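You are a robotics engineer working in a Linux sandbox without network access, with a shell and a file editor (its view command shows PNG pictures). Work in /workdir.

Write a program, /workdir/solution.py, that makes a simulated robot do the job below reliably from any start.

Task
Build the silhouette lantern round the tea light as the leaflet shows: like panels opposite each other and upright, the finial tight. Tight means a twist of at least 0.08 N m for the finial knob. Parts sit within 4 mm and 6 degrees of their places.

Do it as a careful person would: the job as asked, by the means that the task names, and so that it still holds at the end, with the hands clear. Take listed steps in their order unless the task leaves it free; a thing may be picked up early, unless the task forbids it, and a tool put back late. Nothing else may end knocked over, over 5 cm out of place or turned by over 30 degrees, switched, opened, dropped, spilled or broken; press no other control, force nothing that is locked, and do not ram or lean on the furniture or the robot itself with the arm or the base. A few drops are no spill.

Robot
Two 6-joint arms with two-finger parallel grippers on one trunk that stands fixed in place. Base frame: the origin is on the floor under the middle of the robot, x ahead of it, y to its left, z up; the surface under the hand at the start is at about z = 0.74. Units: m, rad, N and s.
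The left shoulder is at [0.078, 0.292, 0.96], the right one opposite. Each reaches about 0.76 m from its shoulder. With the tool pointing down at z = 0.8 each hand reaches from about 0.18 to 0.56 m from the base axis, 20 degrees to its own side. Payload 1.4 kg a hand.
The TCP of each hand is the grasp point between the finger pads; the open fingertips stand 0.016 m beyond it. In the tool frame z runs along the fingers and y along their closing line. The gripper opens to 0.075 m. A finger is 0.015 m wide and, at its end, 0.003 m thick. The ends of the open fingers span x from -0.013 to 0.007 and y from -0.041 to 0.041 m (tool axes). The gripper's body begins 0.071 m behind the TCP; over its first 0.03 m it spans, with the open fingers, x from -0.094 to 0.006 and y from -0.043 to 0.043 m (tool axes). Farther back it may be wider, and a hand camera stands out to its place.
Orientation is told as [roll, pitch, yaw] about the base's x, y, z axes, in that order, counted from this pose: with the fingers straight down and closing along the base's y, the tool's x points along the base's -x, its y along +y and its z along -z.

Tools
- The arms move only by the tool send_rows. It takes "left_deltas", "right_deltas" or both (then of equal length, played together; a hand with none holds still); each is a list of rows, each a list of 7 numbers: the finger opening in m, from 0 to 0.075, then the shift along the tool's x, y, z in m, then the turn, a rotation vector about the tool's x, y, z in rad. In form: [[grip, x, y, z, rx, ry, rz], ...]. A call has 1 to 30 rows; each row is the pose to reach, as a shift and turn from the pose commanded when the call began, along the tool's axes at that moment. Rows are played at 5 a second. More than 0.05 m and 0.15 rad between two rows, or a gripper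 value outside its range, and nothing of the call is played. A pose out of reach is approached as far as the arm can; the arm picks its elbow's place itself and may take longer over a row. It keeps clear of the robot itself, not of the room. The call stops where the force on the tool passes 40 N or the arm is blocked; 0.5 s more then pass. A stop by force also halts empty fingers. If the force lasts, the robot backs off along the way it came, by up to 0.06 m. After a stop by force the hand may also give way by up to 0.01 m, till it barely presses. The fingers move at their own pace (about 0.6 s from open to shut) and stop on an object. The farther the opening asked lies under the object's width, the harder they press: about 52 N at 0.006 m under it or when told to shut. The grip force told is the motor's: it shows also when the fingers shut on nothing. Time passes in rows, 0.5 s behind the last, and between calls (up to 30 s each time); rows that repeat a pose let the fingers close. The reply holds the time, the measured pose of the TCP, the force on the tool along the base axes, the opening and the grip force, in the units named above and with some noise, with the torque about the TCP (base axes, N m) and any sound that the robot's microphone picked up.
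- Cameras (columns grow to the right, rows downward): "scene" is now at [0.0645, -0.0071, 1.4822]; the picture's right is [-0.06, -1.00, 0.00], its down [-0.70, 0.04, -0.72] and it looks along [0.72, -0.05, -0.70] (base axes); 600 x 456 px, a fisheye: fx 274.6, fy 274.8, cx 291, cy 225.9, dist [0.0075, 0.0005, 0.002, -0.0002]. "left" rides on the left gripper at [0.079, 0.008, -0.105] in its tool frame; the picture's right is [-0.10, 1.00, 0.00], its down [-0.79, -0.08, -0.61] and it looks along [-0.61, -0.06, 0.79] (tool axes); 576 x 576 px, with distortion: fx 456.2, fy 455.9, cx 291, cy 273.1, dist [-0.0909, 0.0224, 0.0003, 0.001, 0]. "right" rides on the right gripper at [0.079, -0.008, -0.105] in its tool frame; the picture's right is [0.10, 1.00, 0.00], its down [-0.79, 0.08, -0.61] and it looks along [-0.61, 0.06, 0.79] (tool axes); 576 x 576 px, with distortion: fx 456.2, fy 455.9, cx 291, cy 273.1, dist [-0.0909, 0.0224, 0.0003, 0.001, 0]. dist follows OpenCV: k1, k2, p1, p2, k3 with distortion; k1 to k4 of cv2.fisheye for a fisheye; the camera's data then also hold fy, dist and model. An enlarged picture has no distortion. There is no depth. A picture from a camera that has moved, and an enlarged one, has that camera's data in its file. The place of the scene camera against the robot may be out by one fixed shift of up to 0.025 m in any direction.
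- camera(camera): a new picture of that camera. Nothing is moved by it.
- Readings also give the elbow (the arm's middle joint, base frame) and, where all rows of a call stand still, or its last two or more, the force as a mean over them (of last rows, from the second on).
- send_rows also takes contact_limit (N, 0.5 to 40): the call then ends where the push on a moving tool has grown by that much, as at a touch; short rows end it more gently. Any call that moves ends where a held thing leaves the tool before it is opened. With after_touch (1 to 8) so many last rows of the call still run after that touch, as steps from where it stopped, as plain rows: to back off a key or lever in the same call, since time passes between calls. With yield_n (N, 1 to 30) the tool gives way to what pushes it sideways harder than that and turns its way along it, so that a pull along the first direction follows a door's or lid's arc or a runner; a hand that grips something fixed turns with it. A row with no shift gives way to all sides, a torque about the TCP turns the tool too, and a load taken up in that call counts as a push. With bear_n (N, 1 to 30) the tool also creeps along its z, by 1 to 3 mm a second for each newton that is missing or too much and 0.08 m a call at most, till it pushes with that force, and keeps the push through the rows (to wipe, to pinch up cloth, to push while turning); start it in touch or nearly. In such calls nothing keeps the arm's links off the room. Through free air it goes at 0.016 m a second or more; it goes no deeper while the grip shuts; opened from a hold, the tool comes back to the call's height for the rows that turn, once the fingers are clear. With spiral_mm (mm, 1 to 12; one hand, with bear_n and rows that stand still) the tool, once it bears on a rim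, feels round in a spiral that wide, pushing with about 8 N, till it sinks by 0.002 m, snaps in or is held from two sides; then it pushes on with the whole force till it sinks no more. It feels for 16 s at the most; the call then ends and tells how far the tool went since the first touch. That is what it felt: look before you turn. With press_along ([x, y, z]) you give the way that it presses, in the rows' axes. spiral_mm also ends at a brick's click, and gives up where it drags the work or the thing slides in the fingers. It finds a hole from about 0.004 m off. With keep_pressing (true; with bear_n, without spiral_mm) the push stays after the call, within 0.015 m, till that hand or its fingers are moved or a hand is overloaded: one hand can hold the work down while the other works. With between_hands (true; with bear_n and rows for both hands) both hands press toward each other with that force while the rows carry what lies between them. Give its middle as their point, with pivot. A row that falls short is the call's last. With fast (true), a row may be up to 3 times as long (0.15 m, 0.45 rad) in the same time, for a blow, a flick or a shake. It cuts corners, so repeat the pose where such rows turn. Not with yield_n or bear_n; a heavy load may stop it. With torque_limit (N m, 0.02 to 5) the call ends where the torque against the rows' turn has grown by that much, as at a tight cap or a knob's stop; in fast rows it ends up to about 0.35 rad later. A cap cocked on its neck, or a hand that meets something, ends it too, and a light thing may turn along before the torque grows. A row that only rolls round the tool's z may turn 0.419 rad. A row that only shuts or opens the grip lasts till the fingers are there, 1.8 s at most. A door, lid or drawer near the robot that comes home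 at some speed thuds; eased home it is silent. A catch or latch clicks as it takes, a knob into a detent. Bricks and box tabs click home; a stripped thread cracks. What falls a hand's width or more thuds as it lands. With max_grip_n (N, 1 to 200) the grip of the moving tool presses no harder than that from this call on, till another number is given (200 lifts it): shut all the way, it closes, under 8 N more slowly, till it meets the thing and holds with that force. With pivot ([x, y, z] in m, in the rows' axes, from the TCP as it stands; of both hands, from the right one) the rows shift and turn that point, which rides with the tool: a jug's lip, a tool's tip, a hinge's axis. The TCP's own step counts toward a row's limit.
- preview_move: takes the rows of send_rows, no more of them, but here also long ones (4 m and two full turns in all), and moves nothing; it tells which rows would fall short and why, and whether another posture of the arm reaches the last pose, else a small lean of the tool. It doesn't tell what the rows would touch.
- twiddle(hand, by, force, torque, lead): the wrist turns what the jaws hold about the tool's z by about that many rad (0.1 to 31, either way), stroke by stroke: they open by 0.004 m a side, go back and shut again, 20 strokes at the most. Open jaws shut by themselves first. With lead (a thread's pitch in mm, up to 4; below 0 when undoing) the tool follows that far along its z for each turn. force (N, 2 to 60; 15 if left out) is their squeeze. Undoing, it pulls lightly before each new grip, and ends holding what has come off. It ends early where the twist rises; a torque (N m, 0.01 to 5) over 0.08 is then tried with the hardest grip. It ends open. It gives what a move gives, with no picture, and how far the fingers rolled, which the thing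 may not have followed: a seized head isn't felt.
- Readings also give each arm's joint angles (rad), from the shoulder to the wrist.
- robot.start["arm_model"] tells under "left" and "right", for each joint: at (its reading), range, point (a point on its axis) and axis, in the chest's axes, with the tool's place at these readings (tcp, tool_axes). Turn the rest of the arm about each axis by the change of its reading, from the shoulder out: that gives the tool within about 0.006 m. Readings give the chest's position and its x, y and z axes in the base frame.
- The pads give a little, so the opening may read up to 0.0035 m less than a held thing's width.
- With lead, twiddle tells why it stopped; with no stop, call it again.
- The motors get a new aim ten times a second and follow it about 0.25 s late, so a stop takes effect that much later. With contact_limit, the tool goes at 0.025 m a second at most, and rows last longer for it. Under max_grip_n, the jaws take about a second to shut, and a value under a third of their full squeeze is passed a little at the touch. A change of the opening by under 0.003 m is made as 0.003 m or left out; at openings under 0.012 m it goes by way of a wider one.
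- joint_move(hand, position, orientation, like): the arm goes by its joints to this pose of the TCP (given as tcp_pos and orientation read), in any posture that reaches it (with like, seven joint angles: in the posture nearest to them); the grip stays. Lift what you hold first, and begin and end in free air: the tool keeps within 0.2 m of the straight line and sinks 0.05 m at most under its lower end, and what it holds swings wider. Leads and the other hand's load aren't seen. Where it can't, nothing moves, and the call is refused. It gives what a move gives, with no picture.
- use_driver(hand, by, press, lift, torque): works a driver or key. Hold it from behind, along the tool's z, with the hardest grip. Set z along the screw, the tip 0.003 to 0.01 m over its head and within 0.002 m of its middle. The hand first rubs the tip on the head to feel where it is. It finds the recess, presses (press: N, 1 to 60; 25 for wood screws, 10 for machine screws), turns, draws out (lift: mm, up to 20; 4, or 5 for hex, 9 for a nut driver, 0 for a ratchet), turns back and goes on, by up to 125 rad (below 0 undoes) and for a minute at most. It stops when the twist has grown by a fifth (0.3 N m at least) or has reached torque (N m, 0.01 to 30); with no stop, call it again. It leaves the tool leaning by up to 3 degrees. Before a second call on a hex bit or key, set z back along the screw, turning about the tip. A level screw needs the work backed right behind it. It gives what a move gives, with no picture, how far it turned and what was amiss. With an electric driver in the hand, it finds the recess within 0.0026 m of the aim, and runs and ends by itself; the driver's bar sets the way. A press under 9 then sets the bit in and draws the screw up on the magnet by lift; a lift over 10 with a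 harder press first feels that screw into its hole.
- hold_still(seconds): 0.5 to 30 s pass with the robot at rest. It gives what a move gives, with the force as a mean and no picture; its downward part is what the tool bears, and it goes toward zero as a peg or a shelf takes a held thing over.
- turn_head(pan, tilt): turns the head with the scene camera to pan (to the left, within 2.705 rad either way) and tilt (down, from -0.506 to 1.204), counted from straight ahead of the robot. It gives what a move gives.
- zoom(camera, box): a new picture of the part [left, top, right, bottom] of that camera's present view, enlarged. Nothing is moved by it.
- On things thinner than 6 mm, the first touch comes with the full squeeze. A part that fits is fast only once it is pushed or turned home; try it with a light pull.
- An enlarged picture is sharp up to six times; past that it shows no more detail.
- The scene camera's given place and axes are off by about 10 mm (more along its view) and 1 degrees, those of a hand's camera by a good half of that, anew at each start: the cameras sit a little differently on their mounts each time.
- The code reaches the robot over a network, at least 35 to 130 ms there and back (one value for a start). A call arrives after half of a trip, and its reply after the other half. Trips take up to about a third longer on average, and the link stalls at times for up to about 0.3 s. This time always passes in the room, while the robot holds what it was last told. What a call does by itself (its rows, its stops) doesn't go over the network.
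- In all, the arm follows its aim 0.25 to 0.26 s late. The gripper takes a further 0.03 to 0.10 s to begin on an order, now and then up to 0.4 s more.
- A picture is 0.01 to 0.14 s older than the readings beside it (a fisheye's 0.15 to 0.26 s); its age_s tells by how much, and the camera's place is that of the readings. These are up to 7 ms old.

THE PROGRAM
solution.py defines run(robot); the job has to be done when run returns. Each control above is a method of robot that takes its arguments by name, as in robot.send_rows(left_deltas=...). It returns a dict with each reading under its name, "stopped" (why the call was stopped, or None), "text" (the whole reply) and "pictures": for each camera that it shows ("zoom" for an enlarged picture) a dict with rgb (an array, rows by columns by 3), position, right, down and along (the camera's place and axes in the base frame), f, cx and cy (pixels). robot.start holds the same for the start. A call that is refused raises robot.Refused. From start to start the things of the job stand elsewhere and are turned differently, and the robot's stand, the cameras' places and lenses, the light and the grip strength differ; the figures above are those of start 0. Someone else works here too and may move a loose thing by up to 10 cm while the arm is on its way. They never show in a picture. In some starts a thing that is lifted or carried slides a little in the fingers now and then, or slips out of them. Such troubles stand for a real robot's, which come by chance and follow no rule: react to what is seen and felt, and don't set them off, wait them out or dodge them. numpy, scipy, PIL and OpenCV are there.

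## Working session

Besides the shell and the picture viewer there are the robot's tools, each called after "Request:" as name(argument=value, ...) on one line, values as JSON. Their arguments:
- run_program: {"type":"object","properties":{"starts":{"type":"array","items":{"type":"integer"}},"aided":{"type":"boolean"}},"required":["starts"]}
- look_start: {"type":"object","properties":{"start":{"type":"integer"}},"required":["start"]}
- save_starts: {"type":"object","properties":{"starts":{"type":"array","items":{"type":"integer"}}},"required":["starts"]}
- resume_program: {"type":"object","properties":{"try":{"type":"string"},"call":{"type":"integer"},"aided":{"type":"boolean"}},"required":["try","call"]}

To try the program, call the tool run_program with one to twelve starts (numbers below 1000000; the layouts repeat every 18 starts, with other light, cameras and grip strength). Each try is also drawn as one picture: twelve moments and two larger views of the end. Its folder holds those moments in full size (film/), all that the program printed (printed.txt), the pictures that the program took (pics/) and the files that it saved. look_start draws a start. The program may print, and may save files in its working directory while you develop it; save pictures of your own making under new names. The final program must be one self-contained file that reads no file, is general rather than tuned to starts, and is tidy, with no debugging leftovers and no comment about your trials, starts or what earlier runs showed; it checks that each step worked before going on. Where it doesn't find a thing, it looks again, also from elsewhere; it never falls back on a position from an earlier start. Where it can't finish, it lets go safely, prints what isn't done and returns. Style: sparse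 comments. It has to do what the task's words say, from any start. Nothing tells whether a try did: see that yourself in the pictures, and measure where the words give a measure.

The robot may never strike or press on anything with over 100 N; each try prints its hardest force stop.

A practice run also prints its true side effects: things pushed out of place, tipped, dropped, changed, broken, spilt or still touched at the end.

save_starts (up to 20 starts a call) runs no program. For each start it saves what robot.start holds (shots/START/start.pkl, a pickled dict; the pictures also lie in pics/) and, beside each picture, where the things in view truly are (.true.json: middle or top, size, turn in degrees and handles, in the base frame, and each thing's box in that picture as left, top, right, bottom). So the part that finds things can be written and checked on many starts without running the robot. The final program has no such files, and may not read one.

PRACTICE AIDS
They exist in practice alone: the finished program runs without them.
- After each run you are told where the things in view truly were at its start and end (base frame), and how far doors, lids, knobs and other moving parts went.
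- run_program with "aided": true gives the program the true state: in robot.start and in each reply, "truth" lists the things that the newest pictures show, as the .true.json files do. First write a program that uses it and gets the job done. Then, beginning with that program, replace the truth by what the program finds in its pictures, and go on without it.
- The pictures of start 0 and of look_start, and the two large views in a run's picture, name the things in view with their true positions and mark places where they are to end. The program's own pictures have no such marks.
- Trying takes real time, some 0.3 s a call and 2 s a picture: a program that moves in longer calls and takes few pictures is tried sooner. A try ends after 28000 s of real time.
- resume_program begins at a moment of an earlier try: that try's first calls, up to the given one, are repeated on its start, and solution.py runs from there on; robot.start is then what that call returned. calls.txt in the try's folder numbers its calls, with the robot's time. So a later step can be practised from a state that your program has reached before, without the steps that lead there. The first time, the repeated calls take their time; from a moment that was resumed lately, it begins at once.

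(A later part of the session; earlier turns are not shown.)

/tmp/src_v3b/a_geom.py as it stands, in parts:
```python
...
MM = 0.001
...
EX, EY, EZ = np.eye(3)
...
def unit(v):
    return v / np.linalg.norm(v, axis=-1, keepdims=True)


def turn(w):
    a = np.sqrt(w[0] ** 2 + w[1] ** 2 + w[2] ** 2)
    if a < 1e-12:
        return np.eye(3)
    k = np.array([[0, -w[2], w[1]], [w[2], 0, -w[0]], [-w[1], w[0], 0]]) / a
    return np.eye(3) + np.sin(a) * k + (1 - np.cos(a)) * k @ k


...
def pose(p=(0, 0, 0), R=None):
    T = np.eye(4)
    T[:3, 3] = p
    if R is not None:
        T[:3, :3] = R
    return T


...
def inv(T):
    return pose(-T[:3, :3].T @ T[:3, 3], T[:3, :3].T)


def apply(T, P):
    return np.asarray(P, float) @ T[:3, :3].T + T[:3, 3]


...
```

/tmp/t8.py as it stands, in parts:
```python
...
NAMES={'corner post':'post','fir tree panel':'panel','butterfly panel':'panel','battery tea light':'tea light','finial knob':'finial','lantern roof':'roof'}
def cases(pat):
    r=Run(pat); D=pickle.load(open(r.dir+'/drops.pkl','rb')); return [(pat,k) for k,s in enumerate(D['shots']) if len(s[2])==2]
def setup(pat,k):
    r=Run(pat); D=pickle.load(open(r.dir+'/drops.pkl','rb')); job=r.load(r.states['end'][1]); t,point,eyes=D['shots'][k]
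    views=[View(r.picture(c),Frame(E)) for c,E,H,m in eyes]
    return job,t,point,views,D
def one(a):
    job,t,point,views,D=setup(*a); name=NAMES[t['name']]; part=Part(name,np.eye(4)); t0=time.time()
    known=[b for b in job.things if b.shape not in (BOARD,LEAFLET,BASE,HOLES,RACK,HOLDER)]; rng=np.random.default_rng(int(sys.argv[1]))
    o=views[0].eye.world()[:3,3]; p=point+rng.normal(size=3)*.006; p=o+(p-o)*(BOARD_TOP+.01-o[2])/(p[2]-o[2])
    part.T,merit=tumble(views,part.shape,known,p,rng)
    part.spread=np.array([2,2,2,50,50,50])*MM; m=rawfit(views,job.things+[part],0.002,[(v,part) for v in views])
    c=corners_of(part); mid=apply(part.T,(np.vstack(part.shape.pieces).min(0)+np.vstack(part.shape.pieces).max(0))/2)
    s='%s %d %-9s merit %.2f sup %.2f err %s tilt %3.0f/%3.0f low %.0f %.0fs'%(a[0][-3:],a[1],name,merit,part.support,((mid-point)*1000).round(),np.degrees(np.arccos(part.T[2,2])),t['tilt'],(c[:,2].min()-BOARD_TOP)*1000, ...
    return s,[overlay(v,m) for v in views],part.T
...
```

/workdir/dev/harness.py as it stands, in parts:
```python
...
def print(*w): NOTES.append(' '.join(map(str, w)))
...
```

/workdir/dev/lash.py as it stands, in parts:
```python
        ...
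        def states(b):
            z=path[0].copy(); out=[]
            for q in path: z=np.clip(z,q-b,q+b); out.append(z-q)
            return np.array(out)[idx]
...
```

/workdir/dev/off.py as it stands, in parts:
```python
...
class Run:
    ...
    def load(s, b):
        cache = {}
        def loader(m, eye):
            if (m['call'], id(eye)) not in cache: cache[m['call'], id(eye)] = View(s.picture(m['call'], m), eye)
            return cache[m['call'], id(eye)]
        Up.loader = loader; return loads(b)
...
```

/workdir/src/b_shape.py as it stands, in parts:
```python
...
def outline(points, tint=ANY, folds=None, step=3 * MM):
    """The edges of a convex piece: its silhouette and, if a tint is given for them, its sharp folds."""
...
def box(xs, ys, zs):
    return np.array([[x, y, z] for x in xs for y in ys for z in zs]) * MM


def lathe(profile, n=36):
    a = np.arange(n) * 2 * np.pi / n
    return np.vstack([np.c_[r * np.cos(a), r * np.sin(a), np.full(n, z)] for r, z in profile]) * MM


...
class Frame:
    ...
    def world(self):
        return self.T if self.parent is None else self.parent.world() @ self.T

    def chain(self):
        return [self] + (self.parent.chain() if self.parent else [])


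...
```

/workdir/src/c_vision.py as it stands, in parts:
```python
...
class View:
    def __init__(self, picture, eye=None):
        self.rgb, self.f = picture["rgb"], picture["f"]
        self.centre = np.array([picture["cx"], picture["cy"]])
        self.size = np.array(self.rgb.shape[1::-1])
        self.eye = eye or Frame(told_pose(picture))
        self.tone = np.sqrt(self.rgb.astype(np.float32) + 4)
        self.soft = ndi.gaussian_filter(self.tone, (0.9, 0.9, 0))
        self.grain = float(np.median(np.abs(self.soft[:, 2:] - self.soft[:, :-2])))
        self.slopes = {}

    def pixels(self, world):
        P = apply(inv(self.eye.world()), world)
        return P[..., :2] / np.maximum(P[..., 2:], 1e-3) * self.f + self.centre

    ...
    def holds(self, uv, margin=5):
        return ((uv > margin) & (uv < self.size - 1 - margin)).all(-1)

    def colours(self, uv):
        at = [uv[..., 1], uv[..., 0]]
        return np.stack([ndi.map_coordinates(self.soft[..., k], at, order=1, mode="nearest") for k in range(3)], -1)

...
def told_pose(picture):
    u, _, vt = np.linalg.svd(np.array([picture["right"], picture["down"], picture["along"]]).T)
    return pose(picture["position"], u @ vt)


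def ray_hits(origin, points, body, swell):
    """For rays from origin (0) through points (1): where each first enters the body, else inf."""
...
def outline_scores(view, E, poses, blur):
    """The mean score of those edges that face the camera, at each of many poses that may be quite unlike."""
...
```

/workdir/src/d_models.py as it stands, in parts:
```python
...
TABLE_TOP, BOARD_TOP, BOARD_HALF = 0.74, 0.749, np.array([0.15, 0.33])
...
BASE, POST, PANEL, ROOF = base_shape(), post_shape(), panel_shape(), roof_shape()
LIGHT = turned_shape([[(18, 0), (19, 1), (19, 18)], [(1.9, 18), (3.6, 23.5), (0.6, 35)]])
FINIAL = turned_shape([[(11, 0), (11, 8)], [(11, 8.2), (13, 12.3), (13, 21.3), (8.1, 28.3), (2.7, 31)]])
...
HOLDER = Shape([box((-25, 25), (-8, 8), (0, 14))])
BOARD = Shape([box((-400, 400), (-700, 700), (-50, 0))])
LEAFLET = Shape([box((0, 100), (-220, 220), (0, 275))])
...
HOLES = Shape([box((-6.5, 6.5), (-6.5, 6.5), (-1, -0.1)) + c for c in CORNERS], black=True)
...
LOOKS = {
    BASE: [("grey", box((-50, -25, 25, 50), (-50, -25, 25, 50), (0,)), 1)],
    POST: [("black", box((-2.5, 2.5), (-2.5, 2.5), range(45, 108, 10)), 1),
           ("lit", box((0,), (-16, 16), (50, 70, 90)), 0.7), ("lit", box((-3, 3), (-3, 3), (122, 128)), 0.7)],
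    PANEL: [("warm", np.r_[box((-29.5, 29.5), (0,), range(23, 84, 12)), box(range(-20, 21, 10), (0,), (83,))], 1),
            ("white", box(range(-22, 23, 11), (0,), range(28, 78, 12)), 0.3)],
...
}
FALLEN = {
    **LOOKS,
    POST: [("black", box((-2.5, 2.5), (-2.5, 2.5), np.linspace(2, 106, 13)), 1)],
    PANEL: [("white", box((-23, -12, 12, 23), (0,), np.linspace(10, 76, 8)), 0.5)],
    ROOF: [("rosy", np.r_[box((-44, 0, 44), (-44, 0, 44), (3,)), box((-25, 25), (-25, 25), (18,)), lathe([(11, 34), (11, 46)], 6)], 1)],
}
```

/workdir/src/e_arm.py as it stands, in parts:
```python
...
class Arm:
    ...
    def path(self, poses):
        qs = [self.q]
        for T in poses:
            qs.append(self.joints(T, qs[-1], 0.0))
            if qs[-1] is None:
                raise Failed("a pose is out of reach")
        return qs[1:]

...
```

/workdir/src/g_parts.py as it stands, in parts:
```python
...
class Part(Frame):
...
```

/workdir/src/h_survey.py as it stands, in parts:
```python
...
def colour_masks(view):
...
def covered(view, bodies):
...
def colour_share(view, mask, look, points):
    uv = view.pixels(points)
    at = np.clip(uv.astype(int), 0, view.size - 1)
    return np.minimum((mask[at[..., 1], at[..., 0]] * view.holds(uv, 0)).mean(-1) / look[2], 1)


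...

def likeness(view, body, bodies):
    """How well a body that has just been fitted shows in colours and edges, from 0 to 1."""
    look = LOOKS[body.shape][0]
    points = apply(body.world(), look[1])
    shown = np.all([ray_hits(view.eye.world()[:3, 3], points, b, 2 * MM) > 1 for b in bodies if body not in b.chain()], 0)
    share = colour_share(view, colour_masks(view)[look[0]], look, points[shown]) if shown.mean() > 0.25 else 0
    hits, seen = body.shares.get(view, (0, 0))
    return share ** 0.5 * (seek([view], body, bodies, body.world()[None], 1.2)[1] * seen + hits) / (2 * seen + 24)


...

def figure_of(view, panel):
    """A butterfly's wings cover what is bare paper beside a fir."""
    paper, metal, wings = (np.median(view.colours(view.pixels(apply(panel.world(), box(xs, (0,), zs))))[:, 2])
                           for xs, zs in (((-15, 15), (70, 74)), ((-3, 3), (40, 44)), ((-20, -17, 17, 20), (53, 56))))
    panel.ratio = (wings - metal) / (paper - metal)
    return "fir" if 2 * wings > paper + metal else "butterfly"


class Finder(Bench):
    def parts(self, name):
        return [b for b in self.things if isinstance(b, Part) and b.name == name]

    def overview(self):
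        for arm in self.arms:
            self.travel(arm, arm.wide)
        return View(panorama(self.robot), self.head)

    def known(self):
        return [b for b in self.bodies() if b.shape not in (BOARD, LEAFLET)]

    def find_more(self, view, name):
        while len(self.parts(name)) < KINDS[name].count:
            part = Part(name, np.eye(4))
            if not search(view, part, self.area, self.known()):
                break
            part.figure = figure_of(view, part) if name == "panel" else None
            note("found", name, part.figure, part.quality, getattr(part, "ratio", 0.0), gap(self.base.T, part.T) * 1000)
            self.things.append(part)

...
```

View /tmp/a.png

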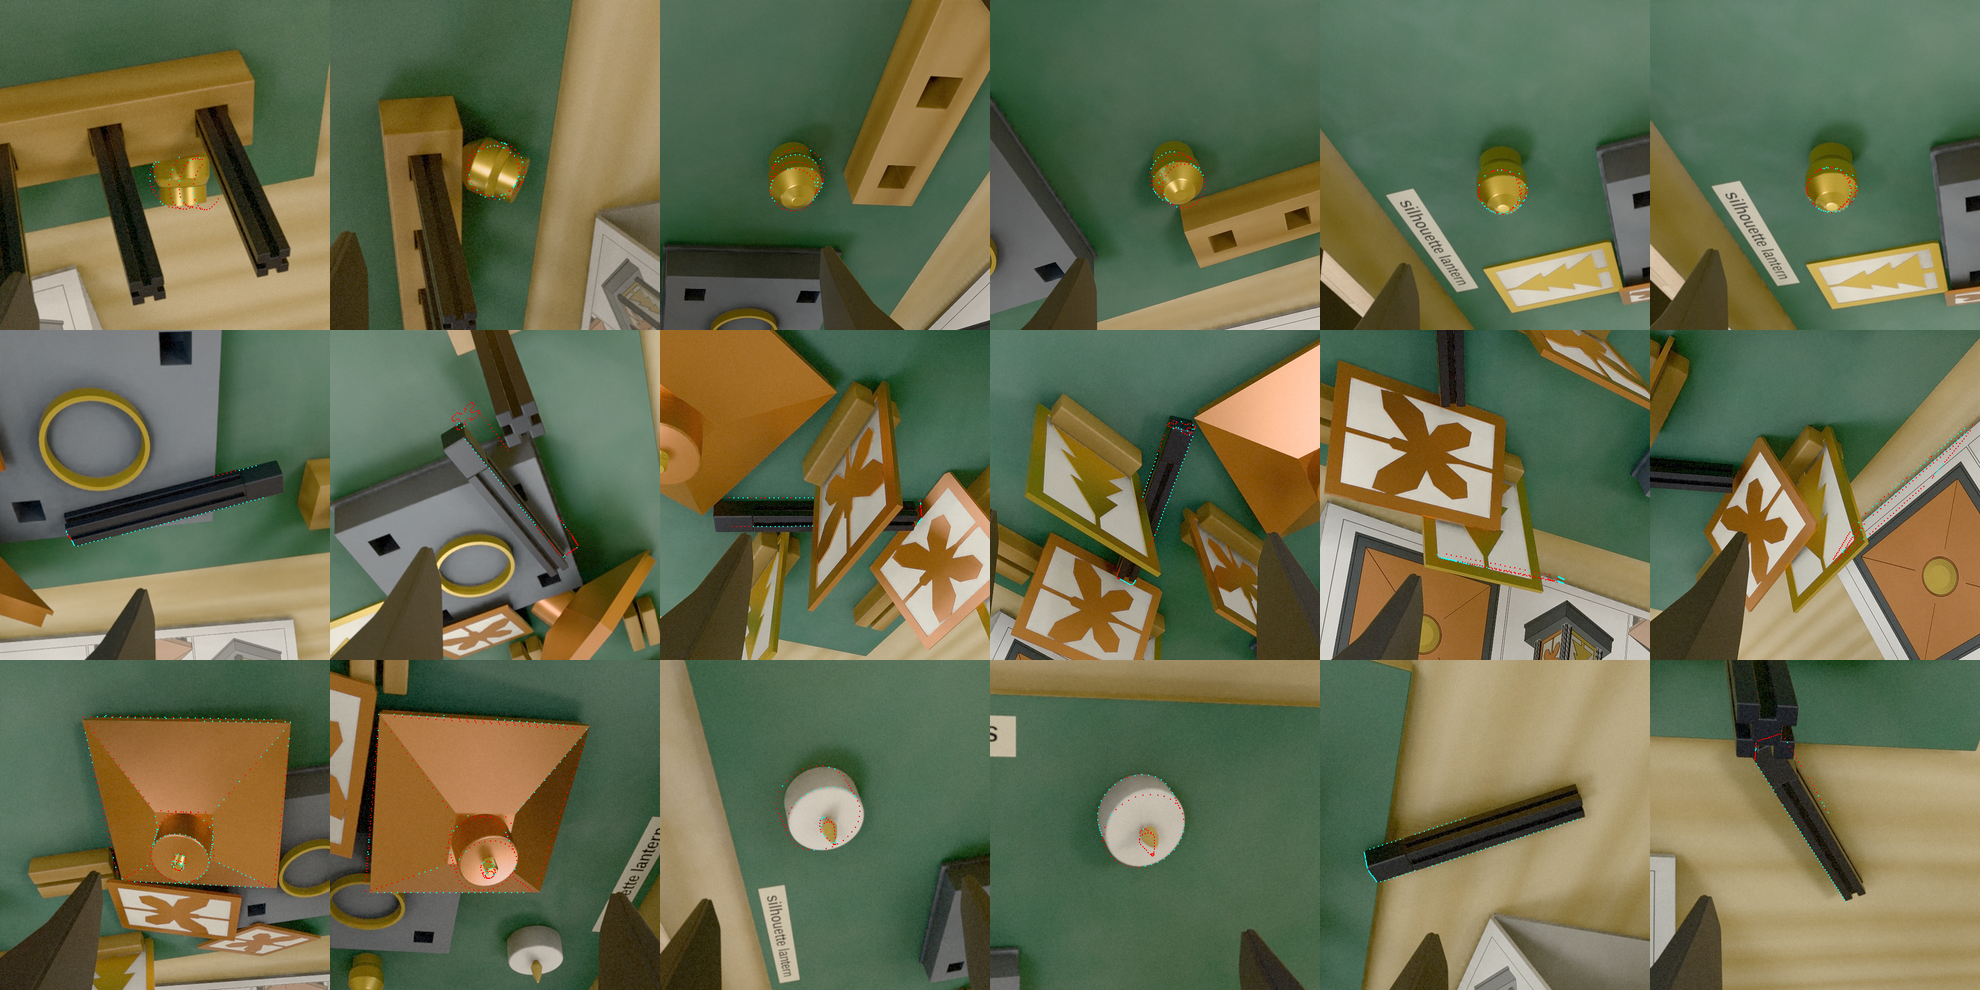

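```bash
cd /workdir && cat > src/h_tumble.py <<'E'


# ---------------------------------------------------------------- finding parts that have fallen

def tumble(views, shape, known, point):
    """The pose, of any tilt, at which a shape shows best near a point: many guesses improve at random, and the
    worst give way to the best. A guess is a turn, a centre, and by how much the two views disagree."""
    corners, rng = np.vstack(shape.pieces), np.random.default_rng()
    middle, size = (corners.min(0) + corners.max(0)) / 2, np.ptp(corners, axis=0).max()
    look, ways = FALLEN[shape], [view.eye.world()[:3, 3] - point for view in views]
    masks = [np.where(covered(view, known), 0.3, colour_masks(view)[look[0]]) for view in views]
    apart = unit(np.cross(*ways)) / 2

    def rated(R, x, soft):
        poses = np.tile(np.eye(4), (len(x), 1, 1))
        poses[:, :3, :3], poses[:, :3, 3] = R, x[:, :3] - R @ middle
        sunk = np.minimum((corners @ R[:, 2].T).min(0) + poses[:, 2, 3] - TABLE_TOP, 0)
        merit, edges = np.exp(sunk / 0.01 - (x[:, 3] / 0.02) ** 2 + 0.08 * R[:, 2, 2] ** 3), 0
        for view, mask, way, side in zip(views, masks, ways, (1, -1)):
            shifted = poses.copy()
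            shifted[:, :3, 3] += side * x[:, 3:] * apart
            merit *= (0.1 + colour_share(view, mask, look, look[1] @ R.transpose(0, 2, 1) + shifted[:, None, :3, 3])) ** 0.5
            if soft:
                edges += outline_scores(view, shape.edges[::2], shifted, round(soft * MM * view.f / np.linalg.norm(way) + 0.2))
        return R, x, poses, merit * edges / 2 if soft else merit

    heights = rng.random((20000, 1)) ** 2 * 0.14 - 0.015
    centres = point + ways[0] * heights / ways[0][2] + rng.normal(size=(len(heights), 3)) * size / 5
    R = Rotation.from_quat(rng.normal(size=(len(heights), 4)) * np.where(rng.random(heights.shape) < 0.3, [0.1, 0.1, 1, 1], 1))
    R, x, poses, merit = rated(R.as_matrix(), np.c_[centres, 0 * heights], 0)
    for soft, count in ((0, 600), (2.5, 300), (2.5, 100), (1.3, 40), (0.6, 15)):
        keep = np.repeat(np.argsort(-merit)[:count], 600 // count)
        R, x, poses, merit = rated(R[keep], x[keep], soft)
        for _ in range(15):
            step = rng.normal(size=(len(R), 7)) * 10 ** rng.uniform(-1.2, 0, (len(R), 1)) * (rng.random((len(R), 7)) < 0.6)
            new = rated(R @ Rotation.from_rotvec(0.3 * step[:, 4:]).as_matrix(), x + 0.007 * step[:, :4], soft)
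            better = new[3] > merit
            for old, value in zip((R, x, poses, merit), new):
                old[better] = value[better]
    return poses[merit.argmax()], merit.max()
E
python3 - <<'E'
from dev.ed import *
cut('src/d_models.py','FALLEN = {',None,'''FALLEN = {
    POST: ("black", box((-2.5, 2.5), (-2.5, 2.5), np.linspace(2, 106, 13)), 1),
    PANEL: ("white", box((-23, -12, 12, 23), (0,), np.linspace(10, 76, 8)), 0.5),
    ROOF: ("rosy", np.r_[box((-44, 0, 44), (-44, 0, 44), (3,)), box((-25, 25), (-25, 25), (18,)), lathe([(11, 34), (11, 46)], 6)], 1),
    LIGHT: LOOKS[LIGHT][0],
    FINIAL: ("brass", lathe([(9, 2), (11, 12), (11, 21), (4, 28)], 8), 0.9),
}
''')
sub('/tmp/t8.py','known,p,rng)','known,p)')
sub('/tmp/t8.py','    part.spread=np','''    for v in views: v.eye.spread=np.array([2,2,.5,3,3,5])*MM
    part.spread=np''')
E
export OMP_NUM_THREADS=1; PYTHONPATH=/workdir python3 /tmp/t8.py 0 | sed 's/  */ /g'
```

```text
0 101 0 tea light merit 0.81 sup 0.71 err [-3. 1. 1.] tilt 0/ 0 low 0 3s
1 101 1 post merit 0.35 sup 0.64 err [ 4. 4. -0.] tilt 6/ 0 low -1 4s
2 101 2 post merit 0.38 sup 0.73 err [2. 5. 0.] tilt 178/ 0 low 0 4s
3 101 3 panel merit 0.79 sup 0.96 err [ 2. -0. 0.] tilt 4/ 4 low 0 4s
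4 101 4 panel merit 0.63 sup 0.88 err [ 1. -1. 0.] tilt 90/ 90 low 14 5s
5 101 5 panel merit 0.55 sup 0.93 err [ 50. 1. -28.] tilt 91/ 7 low 14 5s
6 101 6 roof merit 0.67 sup 0.82 err [ 1. -1. 2.] tilt 0/ 0 low 1 10s
7 101 7 finial merit 0.39 sup 0.28 err [0. 3. 5.] tilt 35/124 low 0 5s
8 102 0 tea light merit 0.75 sup 0.73 err [-0. 3. 1.] tilt 1/ 0 low 0 4s
9 102 2 post merit 0.25 sup 0.64 err [-1. -1. -0.] tilt 91/ 90 low -2 4s
10 102 3 panel merit 0.59 sup 0.37 err [ 44. 36. -12.] tilt 44/ 7 low -5 6s
11 102 4 panel merit 0.63 sup 0.67 err [20. 31. 11.] tilt 5/ 90 low -4 6s
12 102 5 roof merit 0.76 sup 0.75 err [-1. -1. 0.] tilt 0/ 0 low -1 10s
13 102 6 finial merit 0.49 sup 0.36 err [ 0. 0. -3.] tilt 155/ 0 low -3 5s
14 104 0 tea light merit 0.83 sup 0.72 err [-2. 1. 0.] tilt 0/ 0 low -1 3s
15 104 1 post merit 0.61 sup 0.76 err [-4. 5. -1.] tilt 86/ 95 low -9 3s
16 104 2 post merit 0.35 sup 0.48 err [-1. 2. 20.] tilt 0/ 0 low 20 4s
17 104 3 panel merit 0.86 sup 0.97 err [0. 2. 1.] tilt 70/111 low 1 4s
18 104 4 panel merit 0.77 sup 0.86 err [-0. -1. -1.] tilt 3/ 3 low -1 4s
19 104 5 roof merit 0.64 sup 0.77 err [-3. -2. 2.] tilt 0/ 0 low 1 10s
20 104 6 finial merit 0.44 sup 0.57 err [-1. 1. 2.] tilt 0/ 0 low 2 5s
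21 105 0 tea light merit 0.84 sup 0.72 err [-3. -1. 3.] tilt 0/ 0 low 3 3s
22 105 1 post merit 0.40 sup 0.72 err [-2. 4. -1.] tilt 84/ 97 low -9 4s
23 105 2 post merit 0.42 sup 0.69 err [ 0. 0. 10.] tilt 0/ 0 low 10 5s
24 105 3 panel merit 0.71 sup 0.85 err [-0. 1. 1.] tilt 76/104 low -8 5s
25 105 4 panel merit 0.80 sup 0.89 err [-0. -1. 0.] tilt 103/ 77 low 4 5s
26 105 5 roof merit 0.67 sup 0.77 err [-1. -0. 1.] tilt 15/ 15 low 1 9s
27 105 6 finial merit 0.46 sup 0.34 err [ 3. -0. -3.] tilt 157/ 0 low -3 4s
28 107 0 tea light merit 0.78 sup 0.72 err [-2. 4. -0.] tilt 1/ 0 low -1 3s
29 107 1 post merit 0.45 sup 0.59 err [ 3. 2. -6.] tilt 90/ 90 low 17 3s
30 107 2 post merit 0.43 sup 0.57 err [ 1. 3. 13.] tilt 1/ 0 low 13 4s
31 107 3 panel merit 0.67 sup 0.67 err [-3. -1. 0.] tilt 90/ 90 low -2 4s
32 107 4 panel merit 0.80 sup 0.89 err [-0. -0. -0.] tilt 67/ 67 low -1 4s
33 107 5 roof merit 0.23 sup 0.15 err [23. 8. 9.] tilt 11/132 low -7 8s
34 107 6 finial merit 0.53 sup 0.33 err [ -4. -17. -11.] tilt 136/ 0 low -10 3s
```

```bash
cd /workdir && python3 - <<'E'
from dev.ed import *
sub('src/h_tumble.py','''    apart = unit(np.cross(*ways)) / 2
''','''    apart = unit(np.cross(*ways)) / 2
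    E = outline(corners, step=6 * MM) if shape is FINIAL else shape.edges[::2]
''')
sub('src/h_tumble.py','outline_scores(view, shape.edges[::2], shifted','outline_scores(view, E, shifted')
sub('/tmp/t8.py',"if len(s[2])==2]","if len(s[2])==2 and sys.argv[2] in s[0]['name']]")
E
export OMP_NUM_THREADS=1; PYTHONPATH=/workdir python3 /tmp/t8.py 0 finial | sed 's/  */ /g';  PYTHONPATH=/workdir python3 /tmp/t8.py 0 finial | sed 's/  */ /g'
```

```text
0 101 7 finial merit 0.36 sup 0.37 err [0. 2. 1.] tilt 66/124 low -1 2s
1 102 6 finial merit 0.62 sup 0.88 err [-2. 0. -2.] tilt 1/ 0 low -2 2s
2 104 6 finial merit 0.52 sup 0.86 err [-3. 2. -1.] tilt 0/ 0 low -1 2s
3 105 6 finial merit 0.65 sup 0.86 err [-1. -0. -0.] tilt 0/ 0 low -1 2s
4 107 6 finial merit 0.55 sup 0.45 err [-1. -5. -2.] tilt 47/ 0 low -5 2s
0 101 7 finial merit 0.37 sup 0.33 err [1. 0. 2.] tilt 54/124 low -2 2s
1 102 6 finial merit 0.62 sup 0.89 err [-2. 0. -2.] tilt 1/ 0 low -2 2s
2 104 6 finial merit 0.53 sup 0.85 err [-3. 2. -1.] tilt 0/ 0 low -1 2s
3 105 6 finial merit 0.65 sup 0.85 err [-1. -0. -0.] tilt 0/ 0 low -1 2s
4 107 6 finial merit 0.54 sup 0.43 err [-2. -5. -3.] tilt 66/ 0 low -4 1s
```

```bash
cd /workdir && export OMP_NUM_THREADS=1; PYTHONPATH=/workdir python3 /tmp/t8.py 0 p > /tmp/o.txt; cut -c1-24 /tmp/o.txt | tr '\n' '|'; cat > /tmp/t9.py <<'E'
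import sys; sys.argv+=['0','p']
exec(open('/tmp/t8.py').read().split("if __name__")[0])
C,out=pickle.load(open('/tmp/t8.pkl','rb')); ims=[]; posts=[]
for a,o in zip(C,out):
    job,t,point,views,D=setup(*a); T=o[2]
    if abs(T[2,2])>.6: continue
    for v in views:
        if 'panel' in t['name']:
            X,Z=np.meshgrid(np.arange(-35,35.1,.33),np.arange(90,-4,-.33)); P=np.stack([X,0*X,Z],-1)*MM
            ims.append((v.colours(v.pixels(apply(T,P)))**2).clip(0,255).astype(np.uint8))
        else:
            side=unit(np.cross(apply(inv(T),v.eye.world()[:3,3]),EZ)); X,Z=np.meshgrid(np.arange(-10,10.1,.4),np.arange(111,-3,-.4)); P=(X[...,None]*side+Z[...,None]*EZ)*MM
            posts.append((v.colours(v.pixels(apply(T,P)))*22).clip(0,255).astype(np.uint8)[:285])
ims=[i[:285] for i in ims]; im=np.hstack(ims[::2]+posts); Image.fromarray(im).save('/tmp/a.png'); print(im.shape)
E
PYTHONPATH=/workdir python3 /tmp/t9.py
```

```text
0 101 1 post      merit |1 101 2 post      merit |2 101 3 panel     merit |3 101 4 panel     merit |4 101 5 panel     merit |5 102 2 post      merit |6 102 3 panel     merit |7 102 4 panel     merit |8 104 1 post      merit |9 104 2 post      merit |10 104 3 panel     merit|11 104 4 panel     merit|12 105 1 post      merit|13 105 2 post      merit|14 105 3 panel     merit|15 105 4 panel     merit|16 107 1 post      merit|17 107 2 post      merit|18 107 3 panel     merit|19 107 4 panel     merit|(285, 2112, 3)
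```

View /tmp/a.png

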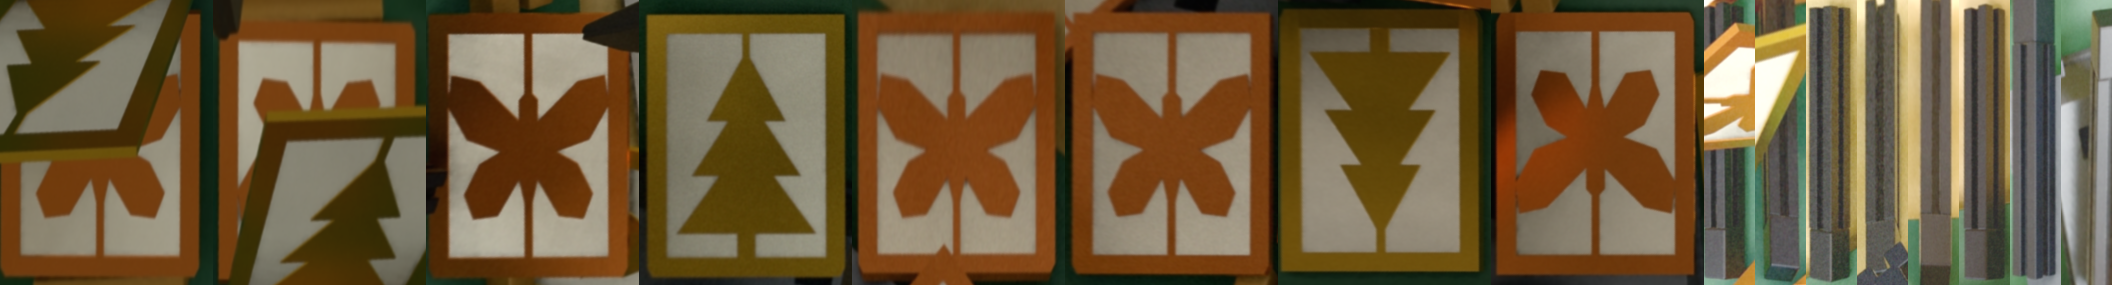

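```bash
cd /workdir && python3 - <<'E'
from dev.ed import *
s=open('src/d_models.py').read()
s+='''# The right half of each panel's figure.
FIGURES = {"fir": [(0, 72), (13, 50), (7, 50), (18, 31), (11, 31), (23, 12), (0, 12)],
           "butterfly": [(0, 48), (11, 62), (26, 65), (26, 56), (17, 46), (8, 41), (17, 34), (22, 26), (18, 18), (9, 17), (0, 34)]}
'''
open('src/d_models.py','w').write(s)
cut('src/h_survey.py','def figure_of(view, panel):','class Finder(Bench):','''def figure_of(views, panel, bodies):
    """How well the better of the figures matches a panel's pattern of paper and metal, and its name."""
    cells, scores = box(range(-24, 25, 2), (0,), range(16, 78, 2)), dict.fromkeys(FIGURES, 0)
    for view in views:
        shown = cells[in_sight(view, apply(panel.world(), cells), panel, bodies)]
        if len(shown) > 100:
            blue = view.colours(view.pixels(apply(panel.world(), shown)))[:, 2]
            x, _, z = np.rint(np.abs(shown) / MM).astype(int).T
            for name, corners in FIGURES.items():
                paper = Image.new("L", (30, 86), 1)
                ImageDraw.Draw(paper).polygon(corners, 0)
                paper = np.array(paper)[z, x]
                scores[name] += ((paper - paper.mean()) * (blue - blue.mean())).sum() / (blue.std() + 0.01)
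    return max((score, name) for name, score in scores.items())


''')
sub('src/h_survey.py','''def likeness(view, body, bodies):''','''def in_sight(view, points, body, bodies):
    origin = view.eye.world()[:3, 3]
    free = [ray_hits(origin, points, b, 2 * MM) > 1 for b in bodies if body not in b.chain()]
    return np.all(free + [view.holds(view.pixels(points))], 0)


def likeness(view, body, bodies):''')
sub('src/h_survey.py','''    shown = np.all([ray_hits(view.eye.world()[:3, 3], points, b, 2 * MM) > 1 for b in bodies if body not in b.chain()], 0)
''','''    shown = in_sight(view, points, body, bodies)
''')
sub('src/h_survey.py','''figure_of(view, part) if name == "panel" else None''','''figure_of([view], part, self.known())[1] if name == "panel" else None''')
sub('src/h_survey.py','''part.quality, getattr(part, "ratio", 0.0), gap''','''part.quality, gap''')
open('src/h_tumble.py','a').write('''

def tenon_sign(views, post, bodies):
    """How plainly the post's grooves end where its foot is taken to be."""
    signs = []
    for view in views:
        side = unit(np.cross(apply(inv(post.world()), view.eye.world()[:3, 3]), EZ))
        strips = np.linspace(-5, 5, 21)[:, None, None] * side + np.r_[5:15, 26:36][:, None] * EZ
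        points = apply(post.world(), strips * MM)
        if in_sight(view, points.reshape(-1, 3), post, bodies).all():
            tones = view.colours(view.pixels(points)).mean(-1)
            change = tones[:, 10:].mean(1) - tones[:, :10].mean(1)
            signs.append(np.abs(change - np.median(change)).mean() / np.median(tones))
    return min(signs, default=0.01)
''')
E
cat > /tmp/t9.py <<'E'
import sys; sys.argv+=['0','p']
exec(open('/tmp/t8.py').read().split("if __name__")[0])
C,out=pickle.load(open('/tmp/t8.pkl','rb'))
for a,o in zip(C,out):
    job,t,point,views,D=setup(*a); T=o[2]
    if abs(T[2,2])>.6: continue
    part=Part(NAMES[t['name']],T); known=[b for b in job.things if b.shape not in (BOARD,LEAFLET,BASE,HOLES)]; res=[]
    h=np.vstack(part.shape.pieces)[:,2].max()
    for F in (np.eye(4),pose(h*EZ,turn(np.pi*EY))):
        part.T=T@F
        res.append([round(tenon_sign([v],part,known),3) for v in views] if part.name=='post' else '%.0f %s'%figure_of(views,part,known))
    print(a,t['name'],t['tilt'],round(np.degrees(np.arccos(T[2,2]))),res)
E
PYTHONPATH=/workdir python3 /tmp/t9.py | sed 's/np.float32//g; s/np.float64//g'
cat > /tmp/t10.py <<'E'
from dev.off import *
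def one(pat):
    r=Run(pat); job=r.load(r.states['0'][1])
    fs=sorted(glob.glob(r.dir+'/pano*.png'),key=lambda f:int(f.split('pano')[1][:-4]))
    metas=[e[2]['pictures'] for e in r.log if e[0] in('zoom','camera')]
    lens=[m['scene'] for m in metas if 'scene' in m][0]; tile=[m['zoom'] for m in metas if 'zoom' in m][0]
    P=apply(inv(told_pose(lens)),box((150,720),(-540,540),(750,))); low=(P[:,:2]/P[:,2:]).min(0)
    view=View(dict(tile,rgb=np.array(Image.open(fs[0]).convert('RGB')),f=1250.,cx=-low[0]*1250,cy=-low[1]*1250,call='pano'),job.head)
    out=[]; K=[b for b in job.things if b.shape not in (BOARD,LEAFLET,HOLDER)]
    for p in job.parts('panel'):
        s,f=figure_of([view],p,K); keep=dict(FIGURES); FIGURES.pop(f); s2=figure_of([view],p,K)[0]; FIGURES.update(keep); out.append((f==p.figure,round(s),round(s2)))
    return out
R=sum([one(os.path.basename(d)) for d in sorted(glob.glob('/workdir/runs/02[579]*'))],[]); R=np.array(R); print(len(R),R[:,0].sum(),R[:,1].min(),(R[:,1]-R[:,2]).min())
E
PYTHONPATH=/workdir python3 /tmp/t10.py
```

```text
('028_start101', 4) butterfly panel 90 90 ['301 butterfly', '159 butterfly']
('028_start101', 5) fir tree panel 7 90 ['170 butterfly', '199 butterfly']
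('028_start102', 2) corner post 90 90 [[(0.069), (0.14)], [0.01, 0.01]]
('028_start102', 4) butterfly panel 90 90 ['552 butterfly', '311 butterfly']
('028_start104', 1) corner post 95 95 [[(0.187), (0.142)], [(0.028), (0.024)]]
('028_start104', 3) fir tree panel 111 110 ['717 fir', '315 fir']
('028_start105', 1) corner post 97 97 [[(0.09), (0.213)], [(0.012), (0.012)]]
('028_start105', 3) butterfly panel 104 104 ['542 butterfly', '318 butterfly']
('028_start105', 4) butterfly panel 77 77 ['554 butterfly', '248 butterfly']
('028_start107', 1) corner post 90 91 [[(0.031), (0.093)], [(0.135), 0.01]]
('028_start107', 3) fir tree panel 90 90 ['94 fir', '576 fir']
('028_start107', 4) butterfly panel 67 113 ['290 butterfly', '559 butterfly']
104 104 284 130
```

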